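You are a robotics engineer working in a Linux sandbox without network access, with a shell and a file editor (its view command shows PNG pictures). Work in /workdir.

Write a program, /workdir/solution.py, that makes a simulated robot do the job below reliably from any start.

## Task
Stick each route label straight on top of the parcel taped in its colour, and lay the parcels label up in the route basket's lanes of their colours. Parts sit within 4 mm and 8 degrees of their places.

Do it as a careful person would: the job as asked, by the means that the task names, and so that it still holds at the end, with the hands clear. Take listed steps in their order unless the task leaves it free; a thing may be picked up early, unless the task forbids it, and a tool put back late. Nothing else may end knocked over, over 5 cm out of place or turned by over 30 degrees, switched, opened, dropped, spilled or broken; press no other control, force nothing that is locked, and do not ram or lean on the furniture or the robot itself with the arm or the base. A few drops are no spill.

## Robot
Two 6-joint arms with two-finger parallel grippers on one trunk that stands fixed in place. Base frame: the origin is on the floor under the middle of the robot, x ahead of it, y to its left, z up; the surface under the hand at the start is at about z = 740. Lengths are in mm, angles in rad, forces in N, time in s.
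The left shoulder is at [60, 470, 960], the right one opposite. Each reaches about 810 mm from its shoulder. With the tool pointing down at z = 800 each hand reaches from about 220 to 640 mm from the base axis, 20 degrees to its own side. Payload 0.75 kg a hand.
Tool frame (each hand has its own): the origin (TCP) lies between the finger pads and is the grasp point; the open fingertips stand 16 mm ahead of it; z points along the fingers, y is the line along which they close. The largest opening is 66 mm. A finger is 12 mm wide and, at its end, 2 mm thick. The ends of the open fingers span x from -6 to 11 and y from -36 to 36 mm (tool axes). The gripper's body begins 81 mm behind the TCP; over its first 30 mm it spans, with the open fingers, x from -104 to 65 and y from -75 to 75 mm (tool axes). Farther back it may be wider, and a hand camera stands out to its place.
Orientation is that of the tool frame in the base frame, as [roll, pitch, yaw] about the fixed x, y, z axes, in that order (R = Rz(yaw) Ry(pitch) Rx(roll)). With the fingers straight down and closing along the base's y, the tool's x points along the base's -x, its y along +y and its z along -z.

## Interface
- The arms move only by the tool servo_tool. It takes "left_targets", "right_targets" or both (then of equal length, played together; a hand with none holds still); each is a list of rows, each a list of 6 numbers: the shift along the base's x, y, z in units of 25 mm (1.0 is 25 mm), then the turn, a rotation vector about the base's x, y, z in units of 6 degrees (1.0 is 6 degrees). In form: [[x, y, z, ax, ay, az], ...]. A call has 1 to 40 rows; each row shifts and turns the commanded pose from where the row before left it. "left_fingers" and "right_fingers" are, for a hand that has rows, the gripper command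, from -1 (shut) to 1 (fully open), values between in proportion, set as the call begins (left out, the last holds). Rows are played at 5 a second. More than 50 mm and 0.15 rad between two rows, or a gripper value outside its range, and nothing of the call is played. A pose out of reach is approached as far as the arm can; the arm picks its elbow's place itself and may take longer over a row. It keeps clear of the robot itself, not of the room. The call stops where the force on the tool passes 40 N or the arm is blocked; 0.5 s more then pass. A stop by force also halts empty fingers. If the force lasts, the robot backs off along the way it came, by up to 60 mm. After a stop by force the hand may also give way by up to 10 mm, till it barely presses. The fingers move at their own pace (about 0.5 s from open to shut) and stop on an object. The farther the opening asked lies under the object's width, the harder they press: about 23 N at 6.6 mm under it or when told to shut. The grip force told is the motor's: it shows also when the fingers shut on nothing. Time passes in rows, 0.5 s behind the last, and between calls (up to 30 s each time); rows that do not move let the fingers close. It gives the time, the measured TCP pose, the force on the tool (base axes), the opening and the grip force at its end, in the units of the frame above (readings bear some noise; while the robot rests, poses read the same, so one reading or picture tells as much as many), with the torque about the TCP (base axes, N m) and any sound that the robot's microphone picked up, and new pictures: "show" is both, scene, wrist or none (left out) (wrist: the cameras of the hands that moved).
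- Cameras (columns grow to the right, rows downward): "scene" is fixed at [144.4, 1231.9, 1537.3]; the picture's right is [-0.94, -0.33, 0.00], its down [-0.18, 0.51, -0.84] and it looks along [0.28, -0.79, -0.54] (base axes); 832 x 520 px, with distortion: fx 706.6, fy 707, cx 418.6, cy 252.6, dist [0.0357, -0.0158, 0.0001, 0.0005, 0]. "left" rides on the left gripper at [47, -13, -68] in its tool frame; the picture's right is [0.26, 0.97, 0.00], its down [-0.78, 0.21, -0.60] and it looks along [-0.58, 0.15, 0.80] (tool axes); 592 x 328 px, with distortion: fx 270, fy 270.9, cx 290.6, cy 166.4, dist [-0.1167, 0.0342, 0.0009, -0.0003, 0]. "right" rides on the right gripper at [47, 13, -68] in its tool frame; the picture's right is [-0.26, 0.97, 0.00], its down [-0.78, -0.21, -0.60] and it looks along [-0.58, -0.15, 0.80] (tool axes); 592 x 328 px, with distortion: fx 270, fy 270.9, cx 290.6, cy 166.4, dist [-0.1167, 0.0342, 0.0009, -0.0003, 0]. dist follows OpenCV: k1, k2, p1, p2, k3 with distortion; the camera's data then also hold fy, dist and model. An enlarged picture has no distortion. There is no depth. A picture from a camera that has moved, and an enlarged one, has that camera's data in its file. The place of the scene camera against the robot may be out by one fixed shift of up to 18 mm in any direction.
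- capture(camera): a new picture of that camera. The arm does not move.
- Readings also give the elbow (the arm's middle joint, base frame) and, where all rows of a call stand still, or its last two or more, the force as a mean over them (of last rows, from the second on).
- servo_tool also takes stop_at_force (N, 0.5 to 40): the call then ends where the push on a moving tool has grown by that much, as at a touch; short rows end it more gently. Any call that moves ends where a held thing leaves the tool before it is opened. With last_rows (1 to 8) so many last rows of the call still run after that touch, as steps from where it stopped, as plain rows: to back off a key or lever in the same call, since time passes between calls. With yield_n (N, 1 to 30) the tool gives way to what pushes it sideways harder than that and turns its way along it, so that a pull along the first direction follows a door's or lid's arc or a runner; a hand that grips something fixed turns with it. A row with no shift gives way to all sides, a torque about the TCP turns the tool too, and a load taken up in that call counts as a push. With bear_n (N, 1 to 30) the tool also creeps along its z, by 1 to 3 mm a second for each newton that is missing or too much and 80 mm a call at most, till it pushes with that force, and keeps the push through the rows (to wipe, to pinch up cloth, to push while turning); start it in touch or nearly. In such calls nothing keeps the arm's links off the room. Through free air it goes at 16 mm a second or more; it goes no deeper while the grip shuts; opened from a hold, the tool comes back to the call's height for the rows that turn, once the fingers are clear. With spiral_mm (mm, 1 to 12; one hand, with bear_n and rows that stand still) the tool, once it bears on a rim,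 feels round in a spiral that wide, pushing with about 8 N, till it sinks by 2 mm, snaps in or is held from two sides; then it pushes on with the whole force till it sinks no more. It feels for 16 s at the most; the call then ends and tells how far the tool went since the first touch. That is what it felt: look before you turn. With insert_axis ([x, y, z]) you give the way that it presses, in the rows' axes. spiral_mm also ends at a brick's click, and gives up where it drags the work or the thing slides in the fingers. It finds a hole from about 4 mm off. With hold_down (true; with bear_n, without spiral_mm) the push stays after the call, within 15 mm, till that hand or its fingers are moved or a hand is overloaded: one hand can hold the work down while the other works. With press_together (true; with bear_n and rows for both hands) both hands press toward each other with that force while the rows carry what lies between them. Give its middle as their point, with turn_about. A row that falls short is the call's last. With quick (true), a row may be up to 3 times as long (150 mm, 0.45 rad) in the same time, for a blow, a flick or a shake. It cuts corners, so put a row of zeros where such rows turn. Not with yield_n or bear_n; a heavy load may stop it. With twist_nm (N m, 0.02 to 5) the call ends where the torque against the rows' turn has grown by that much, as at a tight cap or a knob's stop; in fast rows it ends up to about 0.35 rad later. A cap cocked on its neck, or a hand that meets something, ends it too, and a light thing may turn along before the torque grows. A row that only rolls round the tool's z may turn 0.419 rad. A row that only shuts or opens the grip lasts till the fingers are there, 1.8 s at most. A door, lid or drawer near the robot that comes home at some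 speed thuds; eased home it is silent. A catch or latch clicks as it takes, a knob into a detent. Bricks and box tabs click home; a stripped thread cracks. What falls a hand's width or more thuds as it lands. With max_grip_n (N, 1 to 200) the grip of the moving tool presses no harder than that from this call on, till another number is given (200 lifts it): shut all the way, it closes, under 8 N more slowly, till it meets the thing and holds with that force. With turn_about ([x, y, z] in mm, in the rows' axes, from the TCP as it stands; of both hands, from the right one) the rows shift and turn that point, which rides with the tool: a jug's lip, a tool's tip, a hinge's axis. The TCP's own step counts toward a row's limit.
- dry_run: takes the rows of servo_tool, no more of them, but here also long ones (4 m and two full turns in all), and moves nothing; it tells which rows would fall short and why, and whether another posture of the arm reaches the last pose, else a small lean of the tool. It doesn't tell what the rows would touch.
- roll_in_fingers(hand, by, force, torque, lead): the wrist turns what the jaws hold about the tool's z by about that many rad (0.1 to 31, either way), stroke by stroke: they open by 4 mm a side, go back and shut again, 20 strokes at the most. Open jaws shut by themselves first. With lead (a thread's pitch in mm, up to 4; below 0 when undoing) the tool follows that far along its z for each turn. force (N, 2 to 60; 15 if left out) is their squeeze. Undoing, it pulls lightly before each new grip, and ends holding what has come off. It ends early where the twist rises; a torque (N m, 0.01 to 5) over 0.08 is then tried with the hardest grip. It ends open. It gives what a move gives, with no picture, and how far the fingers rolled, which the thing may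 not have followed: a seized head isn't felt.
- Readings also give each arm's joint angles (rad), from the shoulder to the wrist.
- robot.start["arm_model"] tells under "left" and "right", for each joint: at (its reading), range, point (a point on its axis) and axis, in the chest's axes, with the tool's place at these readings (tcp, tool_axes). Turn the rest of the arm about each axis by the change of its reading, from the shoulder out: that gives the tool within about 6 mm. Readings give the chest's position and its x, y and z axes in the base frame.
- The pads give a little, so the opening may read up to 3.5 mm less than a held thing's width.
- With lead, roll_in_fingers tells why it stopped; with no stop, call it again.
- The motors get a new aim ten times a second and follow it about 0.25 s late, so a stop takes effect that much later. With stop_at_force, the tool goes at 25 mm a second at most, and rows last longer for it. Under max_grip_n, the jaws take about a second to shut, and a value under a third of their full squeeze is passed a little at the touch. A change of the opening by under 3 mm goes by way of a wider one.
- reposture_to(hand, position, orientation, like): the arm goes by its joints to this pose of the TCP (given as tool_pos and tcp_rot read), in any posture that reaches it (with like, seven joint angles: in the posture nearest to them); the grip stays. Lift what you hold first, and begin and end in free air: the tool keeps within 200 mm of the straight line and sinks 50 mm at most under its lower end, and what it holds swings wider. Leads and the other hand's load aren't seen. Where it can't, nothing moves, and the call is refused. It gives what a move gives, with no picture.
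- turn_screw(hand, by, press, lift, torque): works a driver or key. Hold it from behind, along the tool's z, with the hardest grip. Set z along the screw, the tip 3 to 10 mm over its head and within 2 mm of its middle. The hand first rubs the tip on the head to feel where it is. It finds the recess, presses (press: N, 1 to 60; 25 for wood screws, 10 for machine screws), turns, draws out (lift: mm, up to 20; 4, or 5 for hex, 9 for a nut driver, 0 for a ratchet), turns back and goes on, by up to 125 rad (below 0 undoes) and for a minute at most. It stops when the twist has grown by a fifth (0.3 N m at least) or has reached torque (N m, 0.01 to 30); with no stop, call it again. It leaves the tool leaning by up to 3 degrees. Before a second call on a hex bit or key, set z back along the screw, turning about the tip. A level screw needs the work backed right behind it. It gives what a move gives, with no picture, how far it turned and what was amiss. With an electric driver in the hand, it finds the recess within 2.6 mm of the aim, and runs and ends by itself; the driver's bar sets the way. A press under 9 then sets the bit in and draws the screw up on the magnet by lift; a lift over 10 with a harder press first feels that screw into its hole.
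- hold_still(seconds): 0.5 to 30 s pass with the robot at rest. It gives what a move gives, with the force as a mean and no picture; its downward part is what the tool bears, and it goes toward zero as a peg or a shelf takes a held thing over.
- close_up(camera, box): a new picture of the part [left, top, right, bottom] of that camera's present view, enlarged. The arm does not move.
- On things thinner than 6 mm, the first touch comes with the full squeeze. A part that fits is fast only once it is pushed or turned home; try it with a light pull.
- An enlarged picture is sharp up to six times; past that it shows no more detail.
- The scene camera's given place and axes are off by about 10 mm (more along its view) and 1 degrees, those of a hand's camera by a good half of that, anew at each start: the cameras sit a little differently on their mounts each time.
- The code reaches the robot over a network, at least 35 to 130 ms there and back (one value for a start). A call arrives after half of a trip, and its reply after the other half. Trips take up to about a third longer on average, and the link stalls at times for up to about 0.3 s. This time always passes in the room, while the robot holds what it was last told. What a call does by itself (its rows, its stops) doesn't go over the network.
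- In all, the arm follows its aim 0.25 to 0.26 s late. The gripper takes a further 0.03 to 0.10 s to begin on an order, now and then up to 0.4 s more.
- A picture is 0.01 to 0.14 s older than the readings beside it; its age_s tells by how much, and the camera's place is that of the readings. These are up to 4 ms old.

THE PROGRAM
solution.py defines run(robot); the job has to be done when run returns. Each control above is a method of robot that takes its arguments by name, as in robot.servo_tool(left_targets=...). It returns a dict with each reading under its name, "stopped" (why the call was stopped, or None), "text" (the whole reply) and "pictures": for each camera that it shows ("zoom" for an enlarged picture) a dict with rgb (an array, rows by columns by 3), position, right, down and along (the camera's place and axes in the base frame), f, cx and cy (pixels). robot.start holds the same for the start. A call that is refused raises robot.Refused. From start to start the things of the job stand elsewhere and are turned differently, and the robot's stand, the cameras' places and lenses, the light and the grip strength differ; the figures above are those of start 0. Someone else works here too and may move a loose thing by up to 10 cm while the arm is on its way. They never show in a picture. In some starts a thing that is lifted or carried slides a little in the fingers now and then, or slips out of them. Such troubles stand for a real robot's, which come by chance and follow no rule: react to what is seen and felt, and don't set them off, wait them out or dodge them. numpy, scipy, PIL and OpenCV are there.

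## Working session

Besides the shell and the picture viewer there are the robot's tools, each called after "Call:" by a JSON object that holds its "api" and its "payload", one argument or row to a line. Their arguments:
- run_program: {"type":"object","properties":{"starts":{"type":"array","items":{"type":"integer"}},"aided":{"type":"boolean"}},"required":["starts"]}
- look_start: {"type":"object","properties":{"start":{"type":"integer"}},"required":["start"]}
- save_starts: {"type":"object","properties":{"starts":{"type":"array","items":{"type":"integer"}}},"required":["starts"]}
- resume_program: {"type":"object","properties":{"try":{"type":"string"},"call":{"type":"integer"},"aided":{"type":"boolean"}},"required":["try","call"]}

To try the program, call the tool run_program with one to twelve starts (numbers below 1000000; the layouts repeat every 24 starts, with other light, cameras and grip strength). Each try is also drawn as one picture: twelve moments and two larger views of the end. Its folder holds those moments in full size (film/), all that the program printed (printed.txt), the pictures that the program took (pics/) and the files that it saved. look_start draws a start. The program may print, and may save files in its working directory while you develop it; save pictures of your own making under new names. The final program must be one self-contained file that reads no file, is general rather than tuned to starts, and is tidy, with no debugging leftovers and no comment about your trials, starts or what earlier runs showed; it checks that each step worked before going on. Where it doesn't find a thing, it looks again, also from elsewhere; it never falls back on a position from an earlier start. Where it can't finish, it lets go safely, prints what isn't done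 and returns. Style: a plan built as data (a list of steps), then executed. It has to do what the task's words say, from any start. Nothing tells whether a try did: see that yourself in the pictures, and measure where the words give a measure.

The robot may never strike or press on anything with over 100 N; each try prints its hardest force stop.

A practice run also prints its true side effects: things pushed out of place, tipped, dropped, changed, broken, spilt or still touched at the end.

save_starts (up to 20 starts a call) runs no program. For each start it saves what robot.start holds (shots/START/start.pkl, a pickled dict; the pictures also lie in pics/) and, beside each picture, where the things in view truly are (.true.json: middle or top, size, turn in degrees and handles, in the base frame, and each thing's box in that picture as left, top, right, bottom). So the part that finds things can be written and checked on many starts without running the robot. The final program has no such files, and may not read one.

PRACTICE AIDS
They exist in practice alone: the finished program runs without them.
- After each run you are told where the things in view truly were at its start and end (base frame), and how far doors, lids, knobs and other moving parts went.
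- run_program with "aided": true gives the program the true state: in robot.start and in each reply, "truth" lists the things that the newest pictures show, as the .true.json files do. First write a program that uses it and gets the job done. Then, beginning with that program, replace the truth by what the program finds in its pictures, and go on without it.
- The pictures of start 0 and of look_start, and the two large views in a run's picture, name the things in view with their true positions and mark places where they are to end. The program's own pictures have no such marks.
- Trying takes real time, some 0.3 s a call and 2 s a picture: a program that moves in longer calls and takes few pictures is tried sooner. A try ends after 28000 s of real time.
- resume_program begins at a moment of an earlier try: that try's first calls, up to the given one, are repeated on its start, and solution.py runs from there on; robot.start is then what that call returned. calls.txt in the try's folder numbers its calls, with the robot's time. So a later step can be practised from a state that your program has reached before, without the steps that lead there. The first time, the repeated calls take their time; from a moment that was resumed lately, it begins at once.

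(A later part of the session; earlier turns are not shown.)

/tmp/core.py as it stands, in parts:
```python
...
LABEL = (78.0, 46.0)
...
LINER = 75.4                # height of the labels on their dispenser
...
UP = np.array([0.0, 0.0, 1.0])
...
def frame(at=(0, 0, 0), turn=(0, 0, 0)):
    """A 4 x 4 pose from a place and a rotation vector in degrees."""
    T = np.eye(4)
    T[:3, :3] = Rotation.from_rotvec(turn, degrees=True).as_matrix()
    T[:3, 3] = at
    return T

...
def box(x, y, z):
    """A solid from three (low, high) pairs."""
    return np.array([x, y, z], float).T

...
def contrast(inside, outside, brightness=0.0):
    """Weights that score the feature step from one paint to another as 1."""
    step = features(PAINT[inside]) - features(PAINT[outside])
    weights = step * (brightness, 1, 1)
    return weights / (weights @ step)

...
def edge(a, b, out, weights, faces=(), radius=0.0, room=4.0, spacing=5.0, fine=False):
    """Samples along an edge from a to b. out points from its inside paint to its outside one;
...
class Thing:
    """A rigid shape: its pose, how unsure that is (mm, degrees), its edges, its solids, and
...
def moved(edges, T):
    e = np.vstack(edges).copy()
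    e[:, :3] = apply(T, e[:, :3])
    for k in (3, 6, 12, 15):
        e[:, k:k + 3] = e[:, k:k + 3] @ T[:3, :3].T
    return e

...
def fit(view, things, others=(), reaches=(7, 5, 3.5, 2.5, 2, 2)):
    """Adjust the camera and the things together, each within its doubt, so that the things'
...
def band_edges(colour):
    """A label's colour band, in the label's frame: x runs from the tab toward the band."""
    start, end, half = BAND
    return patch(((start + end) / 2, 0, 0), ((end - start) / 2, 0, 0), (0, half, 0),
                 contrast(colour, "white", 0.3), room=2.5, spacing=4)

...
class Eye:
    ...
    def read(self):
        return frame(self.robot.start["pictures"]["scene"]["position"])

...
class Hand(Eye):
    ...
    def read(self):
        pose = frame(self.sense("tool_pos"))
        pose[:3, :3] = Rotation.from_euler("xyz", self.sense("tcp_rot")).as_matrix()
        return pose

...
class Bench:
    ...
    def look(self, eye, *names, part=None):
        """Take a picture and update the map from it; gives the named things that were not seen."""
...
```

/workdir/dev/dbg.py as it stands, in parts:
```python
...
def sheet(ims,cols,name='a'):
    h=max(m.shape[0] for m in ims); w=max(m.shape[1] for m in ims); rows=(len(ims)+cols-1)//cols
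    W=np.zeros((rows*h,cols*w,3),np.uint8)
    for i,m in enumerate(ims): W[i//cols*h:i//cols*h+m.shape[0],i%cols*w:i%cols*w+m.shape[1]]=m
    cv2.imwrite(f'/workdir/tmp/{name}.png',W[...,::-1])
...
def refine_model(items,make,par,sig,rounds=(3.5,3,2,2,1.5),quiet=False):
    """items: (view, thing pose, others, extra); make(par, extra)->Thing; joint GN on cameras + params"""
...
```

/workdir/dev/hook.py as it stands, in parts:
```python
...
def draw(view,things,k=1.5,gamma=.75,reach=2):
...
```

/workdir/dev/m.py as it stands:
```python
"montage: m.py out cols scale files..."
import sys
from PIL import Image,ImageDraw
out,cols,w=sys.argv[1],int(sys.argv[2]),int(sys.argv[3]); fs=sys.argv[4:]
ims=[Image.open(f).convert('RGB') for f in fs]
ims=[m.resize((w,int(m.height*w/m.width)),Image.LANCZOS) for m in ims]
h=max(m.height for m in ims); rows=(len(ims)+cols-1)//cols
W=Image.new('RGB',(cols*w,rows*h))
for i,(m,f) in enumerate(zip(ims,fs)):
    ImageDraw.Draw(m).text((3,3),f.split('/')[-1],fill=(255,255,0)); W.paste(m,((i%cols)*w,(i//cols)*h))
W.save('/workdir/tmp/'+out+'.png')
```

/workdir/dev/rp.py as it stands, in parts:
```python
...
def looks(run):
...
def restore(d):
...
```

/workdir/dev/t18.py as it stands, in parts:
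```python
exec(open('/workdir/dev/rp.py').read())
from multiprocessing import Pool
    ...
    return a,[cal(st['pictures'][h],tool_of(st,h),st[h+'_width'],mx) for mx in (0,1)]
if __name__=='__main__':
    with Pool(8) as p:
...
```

```bash
cd /workdir; cut -c1-170 runs/026_start2/log.txt | head -64; cat runs/026_start2/printed.txt
```

```text
== survey t 0.0 c 0 wall 0
 L1 c3 scene missed ['dispenser', 'red', 'yellow', 'green'] err [-0.6 -2.4  2.6  0.2  0.2 -0.1] bas:75/94~0.88 pur:84/123~0.65 ora:75/115~0.65
 L2 c6 scene missed ['dispenser', 'yellow', 'green'] err [ 1.  -0.1  1.7  0.3  0.3 -0.1] pur:108/123~0.86 ora:18/18~1.00 red:63/110~0.57
 L3 c7 scene missed ['dispenser', 'yellow', 'green'] err [ 4.8  5.3  4.   0.2  0.6 -0.1] bas:102/144~0.74 pur:108/123~0.86 ora:75/115~0.65 red:78/125~0.62
 L4 c8 scene missed ['dispenser', 'yellow', 'green'] err [ 5.6  4.2  5.   0.2  0.7 -0.2] bas:72/76~0.97 pur:108/123~0.86 ora:75/115~0.65 red:78/125~0.62
 L5 c11 left missed ['dispenser', 'yellow'] err [ 0.   0.   1.7 -0.2  0.8 -0.7] bas:161/162~0.98 red:62/69~0.89 gre:125/139~0.71
 L6 c13 left missed ['dispenser', 'yellow'] err [ 1.  -2.1  1.2 -0.1  1.1 -0.7] bas:265/272~0.92 pur:109/118~0.91 ora:99/103~0.95 gre:46/46~1.00
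 L7 c15 left missed ['dispenser'] err [ 1.3 -3.7  3.3 -0.4  1.2 -0.8] bas:90/93~0.87 ora:94/101~0.92 red:18/18~1.00 yel:83/119~0.65
 L8 c17 left missed ['dispenser'] err [ 0.8 -2.   2.4  0.2  1.  -0.6] bas:140/141~0.98 pur:122/122~1.00 red:40/40~1.00 gre:37/42~0.86
 L9 c19 left missed ['dispenser'] err [-2.4 -0.   2.5  0.1  0.4 -0.7] bas:103/103~1.00 red:106/106~1.00 gre:134/134~1.00
 L10 c23 right missed ['dispenser'] err [0. 0. 0. 0. 0. 0.] 
 L11 c25 right missed ['dispenser'] err [ -7.7 -19.4  -3.1   0.8  -2.5   0.6] gre:89/110~0.77
!! survey Trouble("a place is out of the right hand's reach") 
== recover t 51.5 c 25 wall 46
 L12 c30 scene missed ['dispenser'] err [ -1.9 -29.5   6.    0.1   0.6  -0.2] bas:76/90~0.91 ora:75/115~0.65 red:43/70~0.61 yel:62/119~0.51
 L13 c33 scene missed ['dispenser'] err [ -1.6 -29.9   6.5   0.1   0.6  -0.2] pur:86/89~0.96 ora:18/18~1.00 red:63/110~0.57
 L14 c34 scene missed ['dispenser'] err [  3.3 -26.7   8.3   0.1   0.9  -0.2] bas:130/144~0.96 pur:88/91~0.96 ora:75/115~0.65 red:78/125~0.62 gre:12/19~0.53
 L15 c35 scene missed ['dispenser', 'yellow'] err [  3.5 -27.9   8.9   0.1   1.   -0.2] bas:74/77~0.98 pur:91/96~0.94 ora:75/115~0.65 red:78/125~0.62
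 L16 c38 left missed ['dispenser', 'yellow'] err [-0.3  0.4  1.3 -0.2  0.7 -0.9] bas:154/154~1.00 red:63/70~0.89 gre:127/139~0.75 yel:28/82~0.30
 L17 c40 left missed ['dispenser', 'yellow'] err [ 1.3 -2.6  0.9 -0.1  1.1 -0.8] bas:267/275~0.94 pur:108/118~0.90 ora:100/104~0.95 gre:46/46~1.00 yel:28/82~0.30
 L18 c42 left missed ['dispenser'] err [ 1.  -3.6  3.1 -0.4  1.2 -0.9] bas:91/95~0.78 ora:95/101~0.93 red:18/18~1.00 yel:81/119~0.64
 L19 c44 left missed ['dispenser'] err [-0.  -2.   1.9  0.1  0.9 -0.7] bas:141/142~0.97 pur:119/120~0.98 red:43/43~1.00 gre:38/44~0.84
 L20 c46 left missed ['dispenser'] err [-2.7  0.4  2.   0.1  0.4 -0.9] bas:101/101~1.00 red:106/106~1.00 gre:134/134~1.00
 L21 c50 right missed [] err [ -7.9 -17.4   3.1  -1.6  -3.    0.7] dis:233/251~0.94
== survey t 103.5 c 50 wall 95
 L22 c53 scene missed ['purple'] err [ -0.9 -32.9  12.    0.    0.7  -0.1] bas:114/138~0.90 pur:3/25~0.12 ora:75/115~0.65 red:78/125~0.62 gre:120/122~0.92 yel:65/119~0.53
 L23 c56 scene missed [] err [ -1.1 -32.5  10.8   0.1   0.8  -0.2] pur:79/79~1.00 ora:18/18~1.00 red:64/111~0.57 dis:28/33~0.65
 L24 c58 left missed [] err [-2.3 -4.6  1.  -0.3  0.7 -0.3] bas:281/282~1.00
 map-truth bas(-1,-4,0.5) pur(-1,-7,-0.1) ora(-2,-4,-0.8) red(-3,-4,-0.4) gre(-2,-6,-0.3) yel(-1,-1,1.1) dis(-2,-8,0.1)
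== order t 116.2 c 58 wall 111
['yellow', 'purple', 'red', 'orange', 'green']
== fetch yellow t 116.2 c 58 wall 119
 L25 c59 scene missed [] err [ -2.5 -34.2  11.9   0.1   0.7  -0.2] bas:117/144~0.93 pur:49/71~0.66 ora:75/115~0.65 red:78/125~0.62 yel:64/119~0.53 dis:14/20~0.52
 L26 c62 left missed [] err [ 1.7 -2.2  1.2 -0.9  2.1  1. ] yel:88/95~0.91
 L27 c65 left missed [] err [-0.4 -3.4  0.7 -0.6  2.   1. ] yel:74/88~0.61
 L28 c73 left missed [] err [ 1.  -3.6  3.1 -0.4  1.2 -0.9] 
      put 52 own [-1.5  0.7 52.   0.9  1.4 -0. ] true [ 278.3  130.    49.  -144. ]
 L29 c75 left missed [] err [ 1.  -3.6  3.1 -0.4  1.2 -0.9] 
      put 22 own [ 0.5  0.6 21.7  0.3  0.  -0.3] true [ 276.4  130.3   19.  -144. ]
 L30 c77 left missed [] err [ 1.  -3.6  3.1 -0.4  1.2 -0.9] 
      put 6 own [-0.6  0.2  7.1 -0.1  0.   0.2] true [ 277.5  131.1    4.  -144. ]
 L31 c82 left missed [] err [-2.  -4.3  0.   0.5  0.2 -0.8] ora:13/16~0.81 gre:28/28~1.00 yel:87/87~1.00
== peel yellow t 154.8 c 82 wall 172
 L32 c88 right missed [] err [-12.4  -1.9  20.9  -1.5   3.5   0.4] dis:56/81~0.72
 L33 c91 right missed [] err [-15.7  -0.1  15.2  -1.4   2.6   0.7] dis:48/71~0.70
 L34 c95 right missed [] err [-15.5   0.7  15.1  -1.7   3.    0.5] dis:39/61~0.65
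== stick yellow t 175.1 c 97 wall 211
 L35 c99 right missed [] err [-11.6  -4.1   3.6  -0.5  -2.6   0.3] pur:21/21~1.00 yel:94/107~0.88
 L36 c102 left missed [] err [-2.5 -4.6  2.  -0.4 -0.1 -0.9] red:75/76~0.98 gre:39/39~1.00 yel:74/78~0.94
 L37 c104 left missed [] err [-1.8 -4.7  1.4 -0.3  0.2 -0.9] red:38/39~0.90 gre:39/39~1.00 yel:79/79~1.00
!! stick yellow Trouble('the yellow has been moved') 
== recover t 183.8 c 104 wall 232
 L38 c109 scene missed [] err [ -2.3 -32.   10.7   0.1   0.7  -0.2] bas:57/69~0.90 pur:84/107~0.76 gre:81/94~0.85 yel:16/19~0.81 dis:238/277~0.79
== stick yellow t 189.0 c 109 wall 241
 L39 c112 right missed [] err [-12.   -6.7  -0.3  -1.7  -1.5   0.1] bas:38/43~0.66 yel:102/112~0.89
 L40 c115 left missed [] err [-0.8 -5.5  2.3 -0.2  0.7 -1.1] pur:34/34~1.00 red:78/78~1.00 yel:81/82~0.99
 L41 c117 left missed [] err [-1.  -5.7  1.9 -0.3  0.8 -1.1] pur:18/18~1.00 red:67/67~1.00 yel:83/83~1.00
 L42 c120   label on parcel [3.1 1.1] -0.5 m60/64 p23/25 true [ 2.8  1.4 44.  -0. ]
      end [31.9  0.8 20.2] slope 42.5 miss [  7.6  -1.1 -14.7  -0.7   0.    1.1]
 L43 c122   label on parcel [8.1 0.6] 0.1 m64/69 p22/25 true [ 7.8  0.7 35.   1. ]
      end [36.7  0.6 10.6] slope 42.9 miss [ 2.8 -0.6 -5.1  0.3  0.  -0.3]
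 L44 c124   label on parcel [9.6 0.3] -0.1 m65/69 p24/26 true [ 9.2  0.7 30.   1. ]
      end [38.   0.3  5.7] slope 43.3 miss [ 1.5 -0.3 -0.2  0.7 -0.  -0.5]
 L45 c126   label on parcel [ 1.1 -1.4] -0.2 m41/46 p30/50 true [ 5.7 -1.4 18.  -0. ]
survey () L11: a place is out of the right hand's reach
stick ('yellow',) L37: the yellow has been moved
smooth ('yellow',) L51: the yellow label is not to be seen at its parcel
smooth ('yellow',) L53: the yellow label is not to be seen at its parcel
smooth ('yellow',) L55: the yellow label is not to be seen at its parcel
wall 413 red yel gre pur ora
```

```bash
cd /workdir; cut -c1-170 runs/026_start2/log.txt | sed -n 65,80p; cd runs/026_start2; python3 ../../dev/m.py a 3 600 L001_scene.jpg L007_left.jpg L021_right.jpg L03{2,3,4}_right.jpg L04{4,5}_label.jpg L046*.jpg
```

```text
 L46 c128   label on parcel [8.2 0.1] -0.1 m55/71 p29/33 true [ 7.1  0.  22.  -0. ]
      end [39.2  0.  -3.8] slope 37.4 miss [-0.7  0.6  9.3 -0.5  0.   0.5]
 L47 c130   label on parcel [ 4.3 -0.3] -0.2 m64/69 p27/30 true [ 4.2  0.  25.  -0. ]
      end [34.9 -0.3  2.8] slope 38.4 miss [ 3.7  1.   2.7 -0.3  0.   0.4]
 L48 c132   label on parcel [ 5.5 -0.2] -0.3 m64/69 p26/29 true [ 5.7  0.  27.  -0. ]
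      end [33.8 -0.4  2.9] slope 43.5 miss [ 4.7  0.9  2.6  0.2 -0.   0.1]
 L49 c134   label on parcel [9.1 1.7] 0.2 m66/71 p25/29 true [ 8.5  1.4 29.  -0. ]
      end [36.9  1.8  3.7] slope 44.7 miss [ 1.7 -0.9  1.8 -0.6 -0.   0.4]
 L50 c136   label on parcel [-0.  1.] 0.1 m46/46 p37/50 true [ 4.2  1.4 16.   1. ]
== smooth yellow t 241.7 c 145 wall 354
 L51 c148 left missed [] err [-1.8 -5.3  0.9  0.5  0.8 -0.9] red:44/60~0.60 yel:57/58~0.95
true [-360.6 -316.8  131.   -50. ]
!! smooth yellow Trouble('the yellow label is not to be seen at its parcel') 
== recover t 244.7 c 148 wall 360
 L52 c154 scene missed [] err [ -3.  -31.8  10.5   0.    0.7  -0.2] bas:49/58~0.94 pur:82/104~0.76 ora:44/71~0.62 dis:184/202~0.88
== smooth yellow t 250.0 c 154 wall 369
```

View /workdir/tmp/a.png

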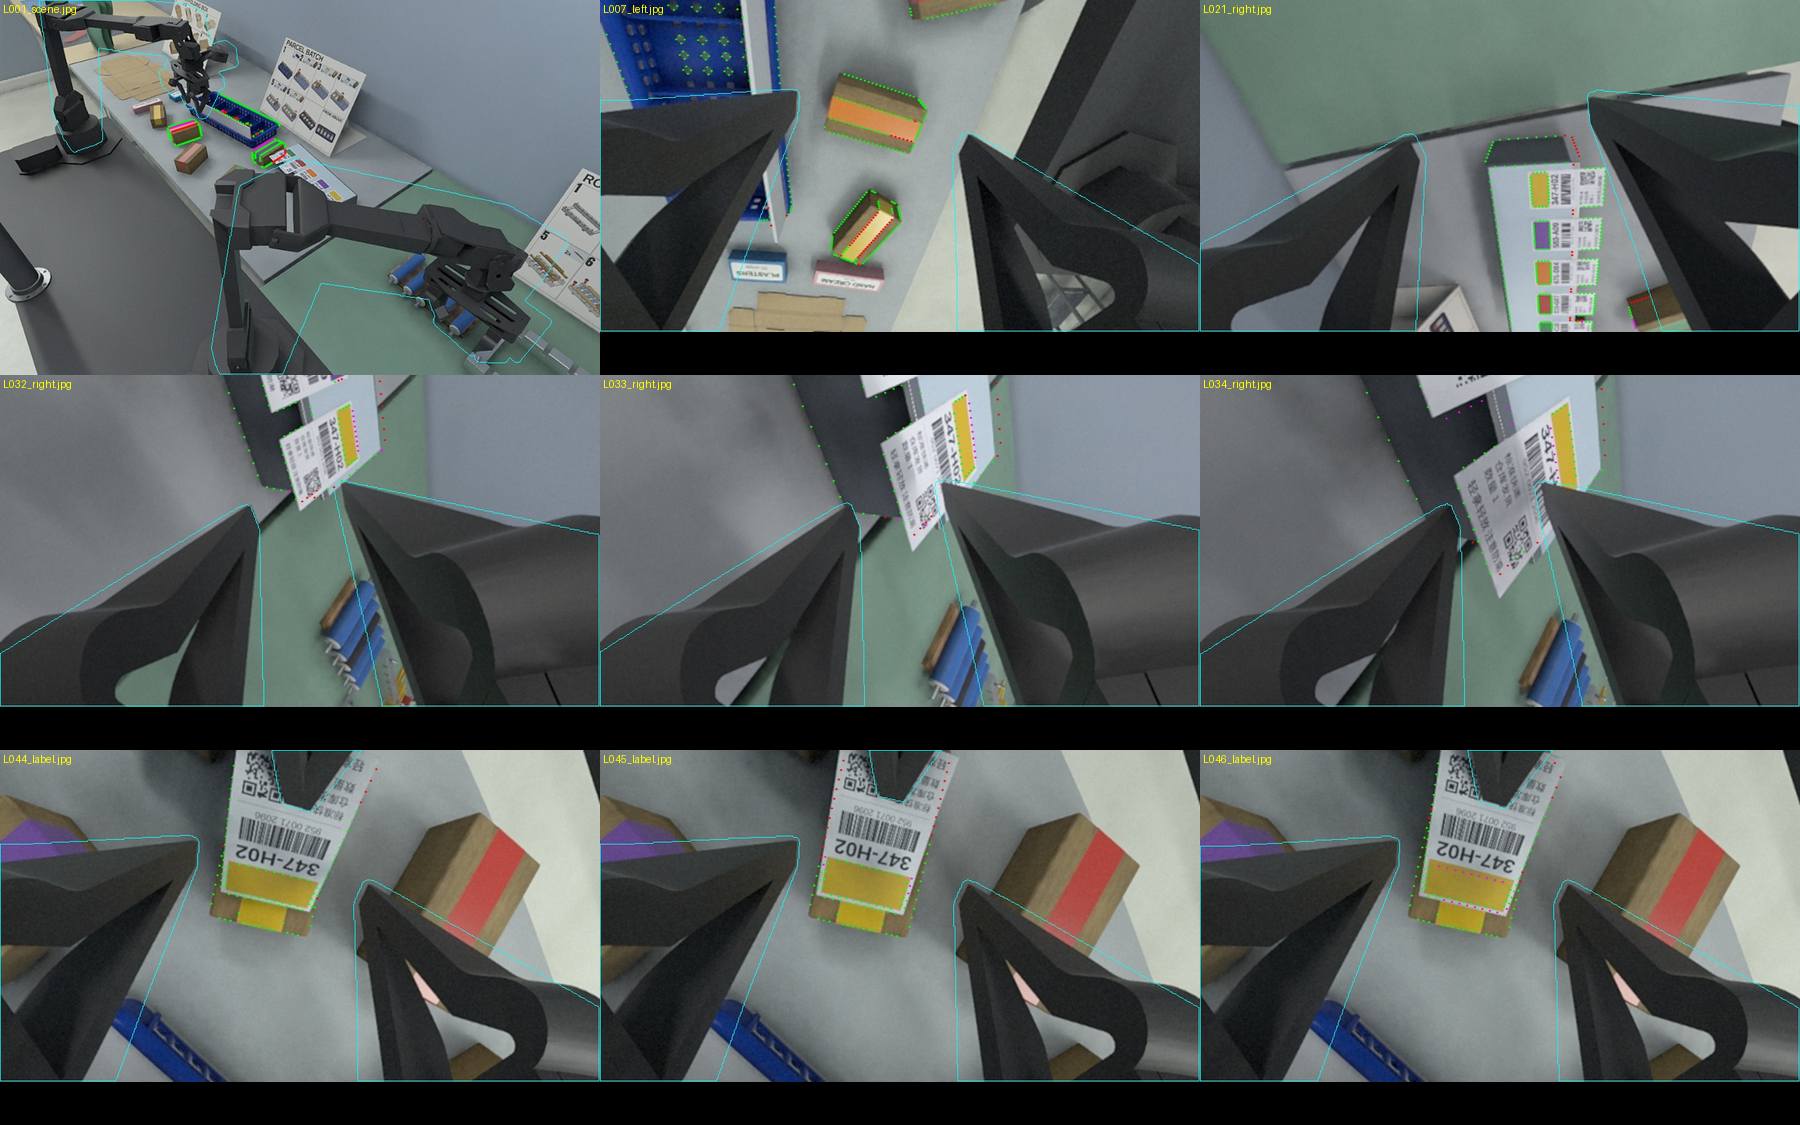

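```bash
cd /workdir; grep -n "right\|==\|!!" runs/026_start5/log.txt | cut -c1-150 | sed -n 1,40p; python3 dev/m.py a 2 888 runs/026_start2/L03{2,4}_right.jpg runs/026_start5/L0{14,57}_right.jpg
```

```text
1:== survey t 0.0 c 0 wall 0
9:== order t 24.4 c 14 wall 25
11:== fetch red t 24.4 c 14 wall 35
22:== peel red t 58.0 c 38 wall 66
23: L14 c44 right missed ['dispenser'] err [0. 0. 0. 0. 0. 0.] dis:121/169~0.41
24:!! peel red Trouble('the right camera does not see the dispenser where it was') 
25:== recover t 67.2 c 44 wall 74
34:== peel red t 114.5 c 69 wall 127
35: L23 c75 right missed [] err [ 1.1 15.5  1.3  1.   0.4  0.7] dis:151/182~0.83
36: L24 c77 right missed [] err [ 1.  15.1 -0.4  1.1  0.2  0.8] dis:100/127~0.79
37: L25 c80 right missed [] err [ 0.2 15.1 -0.3  1.1  0.4  0.7] dis:85/112~0.74
38:== stick red t 132.8 c 82 wall 154
39: L26 c84 right missed [] err [-3.2 11.   4.3  1.8 -0.4  1. ] bas:83/99~0.96 red:105/109~0.96
54:== smooth red t 177.2 c 113 wall 267
61:== file red t 213.3 c 131 wall 317
78:== fetch yellow t 252.3 c 169 wall 384
89:== peel yellow t 280.6 c 194 wall 428
90: L56 c200 right missed [] err [-9.  15.5 17.5 -3.2  4.9 -0.7] dis:49/62~0.73
91: L57 c204 right missed ['dispenser'] err [-9.  15.5 17.5 -3.2  4.9 -0.7] dis:5/51~0.04
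92:!! peel yellow Trouble('the right camera does not see the dispenser where it was') 
93:== recover t 294.5 c 204 wall 446
95:== peel yellow t 300.0 c 210 wall 454
96: L59 c213 right missed [] err [-9.  15.5 16.4 -3.1  4.5 -0.8] dis:41/68~0.59
97: L60 c215 right missed ['dispenser'] err [-9.  15.5 16.4 -3.1  4.5 -0.8] dis:23/48~0.47
98:!! peel yellow Trouble('the right camera does not see the dispenser where it was') 
99:== recover t 304.6 c 215 wall 462
108:== peel yellow t 351.2 c 241 wall 522
109: L69 c247 right missed [] err [-10.2  15.6  15.2  -2.9   4.1  -1. ] dis:42/57~0.76
110: L70 c249 right missed ['dispenser'] err [-10.2  15.6  15.2  -2.9   4.1  -1. ] dis:25/48~0.43
111:!! peel yellow Trouble('the right camera does not see the dispenser where it was') 
112:== recover t 362.8 c 249 wall 535
114:== peel yellow t 368.4 c 255 wall 542
115: L72 c258 right missed [] err [-11.   16.3  14.4  -3.1   3.9  -1.3] dis:45/58~0.75
116: L73 c262 right missed ['dispenser'] err [-11.   16.3  14.4  -3.1   3.9  -1.3] dis:29/47~0.47
117:!! peel yellow Trouble('the right camera does not see the dispenser where it was') 
118:== let_go t 374.1 c 262 wall 549
119:== recover t 374.1 c 262 wall 549
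121:== retire t 380.1 c 268 wall 555
122:The yellow parcel is not done (peel: the right camera does not see the dispenser where it was).
123:peel ('red',) L14: the right camera does not see the dispenser where it was
```

View /workdir/tmp/a.png

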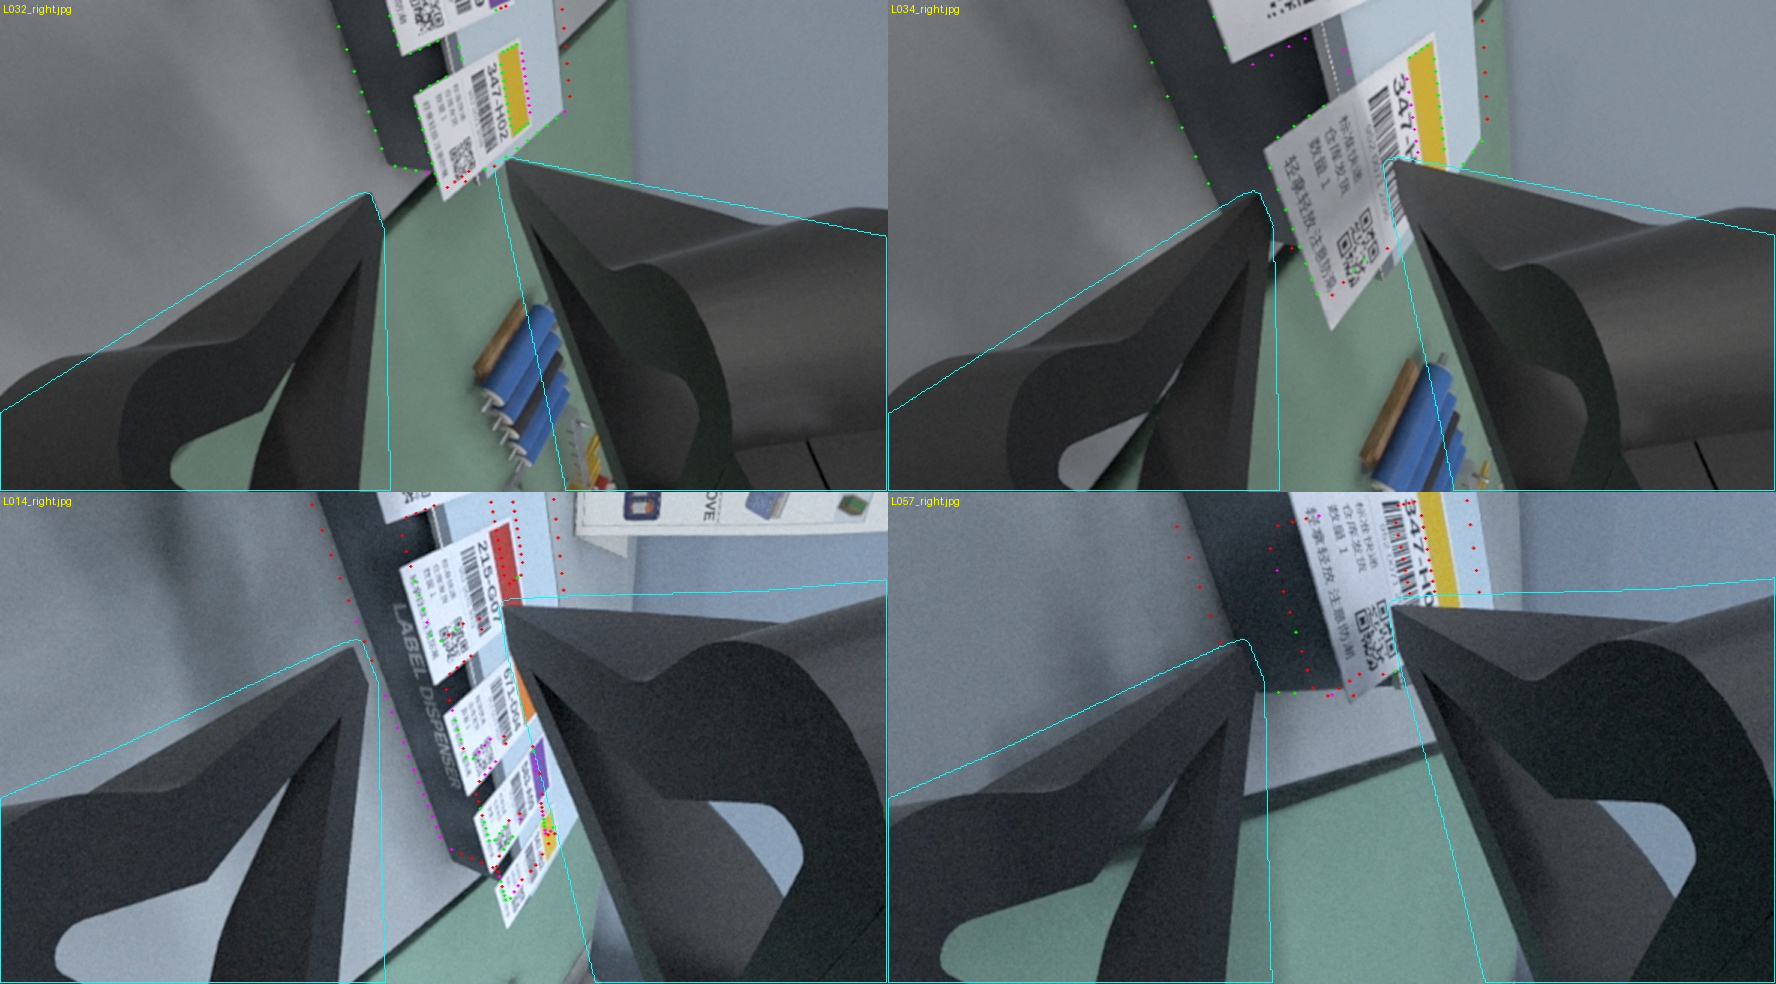

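```bash
cd /workdir; python3 dev/m.py a 2 888 runs/026_start5/L0{23,24,25,56}_right.jpg; grep -h "right missed.*dis:" runs/024_start3/log.txt | cut -c1-120
```

```text
 L11 c44 right missed [] err [-6.4 13.2  5.  -0.8 -2.6  4.1] gre:25/25~1.00 dis:154/189~0.81
 L12 c47 right missed [] err [-6.3 13.1  5.1 -0.8 -2.5  4.3] dis:99/127~0.77
 L13 c51 right missed [] err [-7.2 13.9  5.1 -0.9 -2.3  4.3] dis:85/113~0.73
 L14 c55 right missed [] err [-8.3  9.8  4.7 -0.7 -2.1  3.9] bas:51/51~1.00 red:100/115~0.86 dis:32/43~0.70
 L42 c171 right missed [] err [-1.2 15.5  5.4 -1.1 -1.5  4.8] gre:45/45~1.00 dis:58/70~0.81
 L43 c173 right missed [] err [-1.8 16.1  3.6 -0.7 -1.4  5.2] gre:27/27~1.00 dis:49/62~0.71
 L44 c175 right missed [] err [-1.8 17.3  3.  -0.4 -1.5  5.4] dis:47/57~0.80
 L45 c181 right missed [] err [-11.   10.2   5.5  -0.6  -2.2   4.3] bas:48/49~0.99 yel:98/111~0.85 dis:33/42~0.71
 L52 c199 right missed [] err [-11.4   9.9   5.3  -0.5  -2.2   4.5] bas:43/44~0.99 yel:63/72~0.86 dis:35/42~0.75
 L76 c300 right missed [] err [-2.3 15.5  5.5 -1.  -1.9  4.7] gre:56/57~0.87 dis:64/84~0.71
 L77 c302 right missed [] err [-2.8 15.8  4.6 -0.8 -1.4  5.1] gre:36/37~0.92 dis:57/77~0.67
 L78 c305 right missed [] err [-2.8 17.1  3.9 -0.9 -1.6  5.1] gre:19/19~1.00 dis:54/74~0.66
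 L79 c309 right missed [] err [-9.6  9.   4.4 -0.4 -2.3  4.5] bas:44/44~1.00 pur:110/111~0.99 dis:37/45~0.71
 L105 c412 right missed [] err [-2.6 14.7  7.3 -0.4 -1.9  4.3] gre:21/22~0.87 dis:68/99~0.55
 L106 c415 right missed [] err [-1.9 15.5  4.1 -0.3 -2.3  4.5] dis:61/89~0.57
 L107 c417 right missed [] err [-0.8 15.7  3.7 -0.2 -1.9  4.5] dis:59/86~0.55
 L108 c421 right missed [] err [-10.9   9.9   6.   -0.9  -2.3   4.1] bas:56/57~1.00 ora:100/110~0.90 dis:33/41~0.71
 L115 c439 right missed [] err [-11.7   8.8   5.2  -0.5  -2.2   4.5] bas:57/59~0.99 ora:64/76~0.82 dis:31/40~0.71
 L122 c456 right missed [] err [-11.6   8.8   4.7  -0.4  -2.4   4.6] bas:51/52~1.00 ora:63/74~0.82 dis:31/39~0.71
 L129 c474 right missed [] err [-11.8   9.5   5.2  -0.5  -2.3   4.7] bas:50/51~1.00 ora:58/69~0.82 dis:31/39~0.71
```

View /workdir/tmp/a.png

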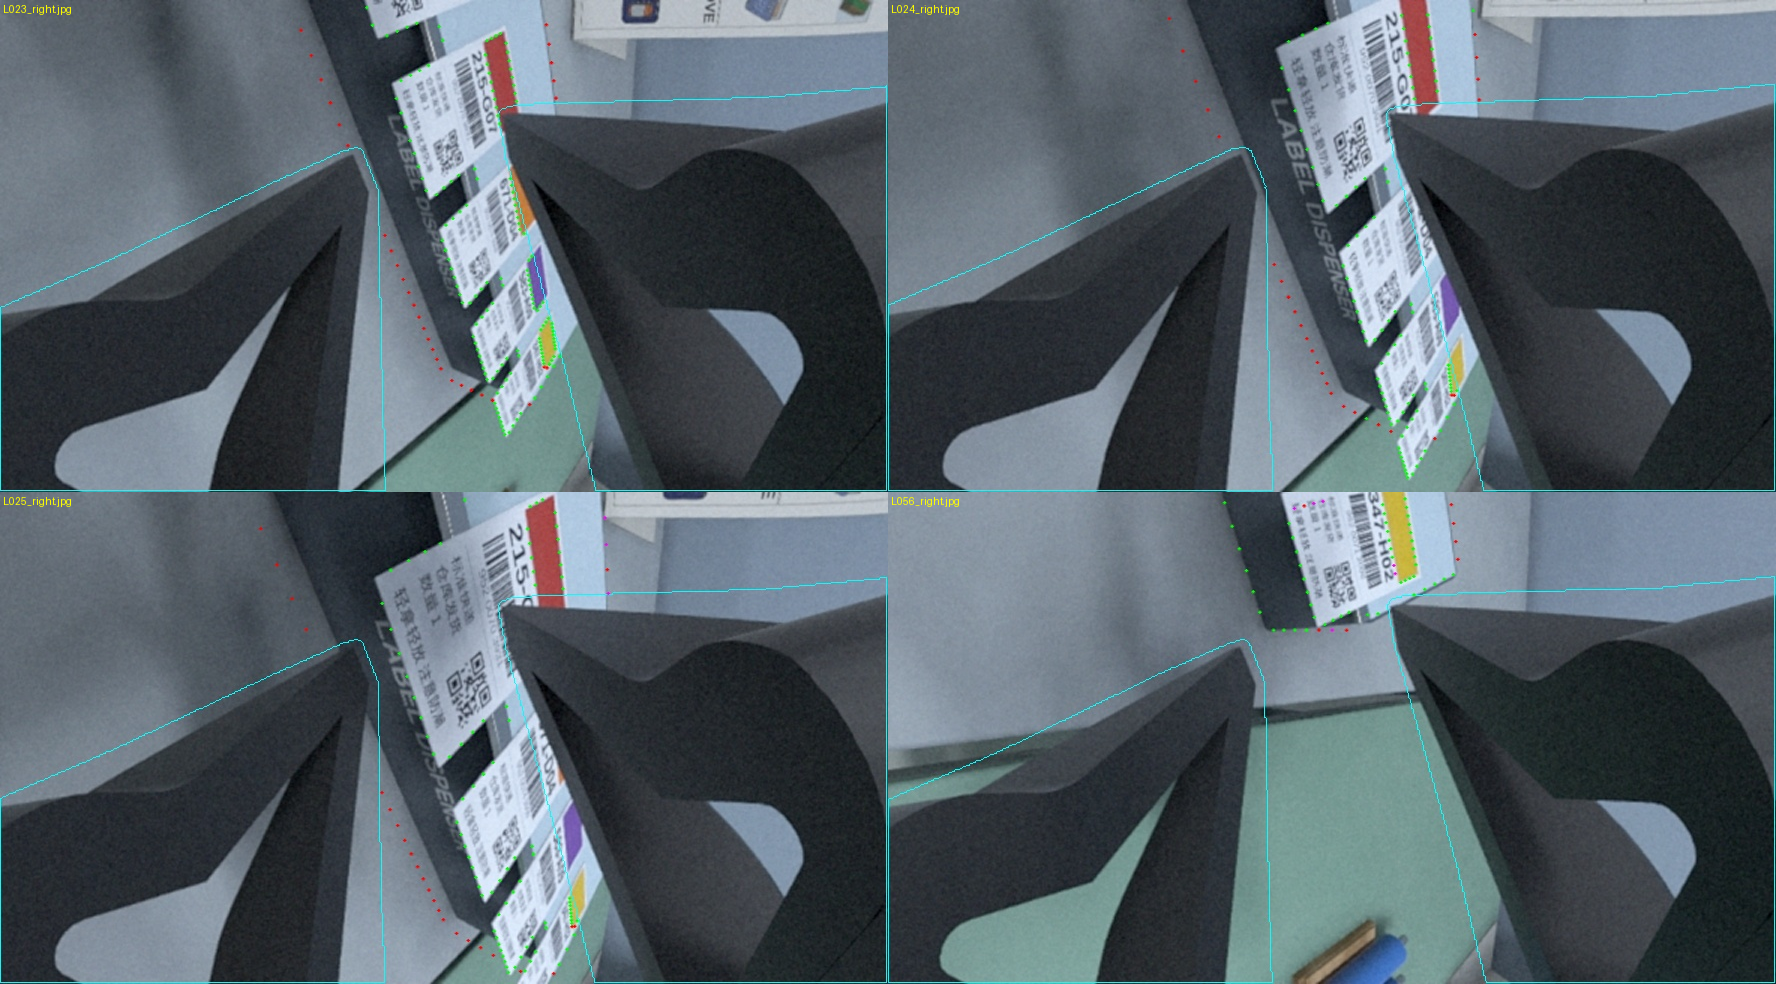

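```bash
cd /workdir; cat > dev/t19.py <<'E'
exec(open('/workdir/dev/rp.py').read())
def mkd(p,slots,body=True):
    dark, liner = contrast("dark", "table", 1.0) * (1, 0, 0), contrast("liner", "dark", 1.0)
    tab, back, half = contrast("white", "table", 1.0), p['tabx'], LABEL[1] / 2
    edges = []
    for colour, y in slots.items():
        edges += [moved(band_edges(colour), frame((0, y, 0))),
                  edge((back, y - half + 2, p['tabz']), (back, y + half - 2, p['tabz']), (-1, 0, 0), tab, [UP], room=2.5)]
        edges += [edge((back + 2, y + s * half, p['tabz']*.9), (-16, y + s * half, p['tabz']*.2), (0, s, 0), tab, [UP], room=2,spacing=5.1) for s in (1, -1)]
    if body:
      for y in np.arange(-150, 151, 5):
        if all(abs(y - slot) > half + 2 for slot in slots.values()):
            edges.append(edge((p['lf'], y - 2, 0), (p['lf'], y + 2, 0), (-1, 0, 0), liner, [UP], fine=True))
      edges += [edge((p['lb'], -150, 0), (p['lb'], 150, 0), (1, 0, 0), liner, [UP], room=3, spacing=10, fine=True),
              edge((p['foot'], -145, -LINER), (p['foot'], 145, -LINER), (-1, 0, -1), dark, [(-1, 0, 0)], spacing=12)]
      for s in (1, -1):
        edges += [edge((-5, p['lw'] * s, 0), (72, p['lw'] * s, 0), (0, s, 0), liner, [UP], room=3, spacing=10),
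                  edge((5, p['bw'] * s, -LINER), (70, p['bw'] * s, -LINER), (0, s, -1), dark, [(0, s, 0)], spacing=12)]
        edges += [edge((x, p['bw'] * s, 3 - LINER), (x2, p['bw'] * s, -8), (out, s, 0), dark,
                       [(out, 0, 0), (0, s, 0)], spacing=10) for x,x2, out in ((p['foot'],p['foot2'], -1), (p['bb'],p['bb'], 1))]
    tabs = [box((back, -14), (y - half, y + half), (-1, 0)) for y in slots.values()]
    return Thing("dispenser", np.eye(4), edges, [box((-3, 76), (-150, 150), (-LINER, -1)), *tabs],doubt=np.zeros(6))
P=dict(tabx=-39,tabz=0,lf=-7,lb=78,foot=-3,foot2=-3,lw=152,bw=153,bb=80)
items=[]
for run,ls in (('026_start5',(23,24,25)),('026_start0',(11,39)),('026_start2',(21,)),('024_start3',(11,12,13,14,45,76,77,105,106))):
    L=looks(run)
    for n in ls:
        job,eye=restore(L[n]); job.look(eye,'dispenser'); v=job.last_view; d=job.things['dispenser']
        others=[t for t in job.last_seen if t is not d]
        for t in others: t.doubt=np.zeros(6)
        t=mkd(P,d.slots,False); t.pose=d.pose; v.doubt=np.array([5,5,5,1.5,1.5,1.5]); fit(v,[t,*others],reaches=(3,2,2,1.5))
        items.append((v,d.pose,others,d.slots))
if __name__=='__main__':
    Q=refine_model(items,mkd,P,{k:6 for k in P},rounds=(7,5,3.4,3,2,1.5))
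    ims=[]
    for k in (0,3,5,6,9,13):
        v,pose,o,sl=items[k]; t=mkd(Q,sl); t.pose=pose; ims.append(draw(v,[t],k=1.5))
    sheet(ims,2)
E
python3 dev/t19.py
```

```text
reach 7 median |r| 0.273 2392
reach 5 median |r| 0.262 2380
reach 3.4 median |r| 0.275 2768
reach 3 median |r| 0.234 2767
reach 2 median |r| 0.229 2767
reach 1.5 median |r| 0.216 2766
tabx=-39.50±0.16 tabz=-0.13±0.20 lf=-7.50±0.18 lb=78.16±0.32 foot=-4.01±0.17 foot2=-4.23±0.41 lw=152.15±0.23 bw=153.82±0.27 bb=83.80±0.53
```

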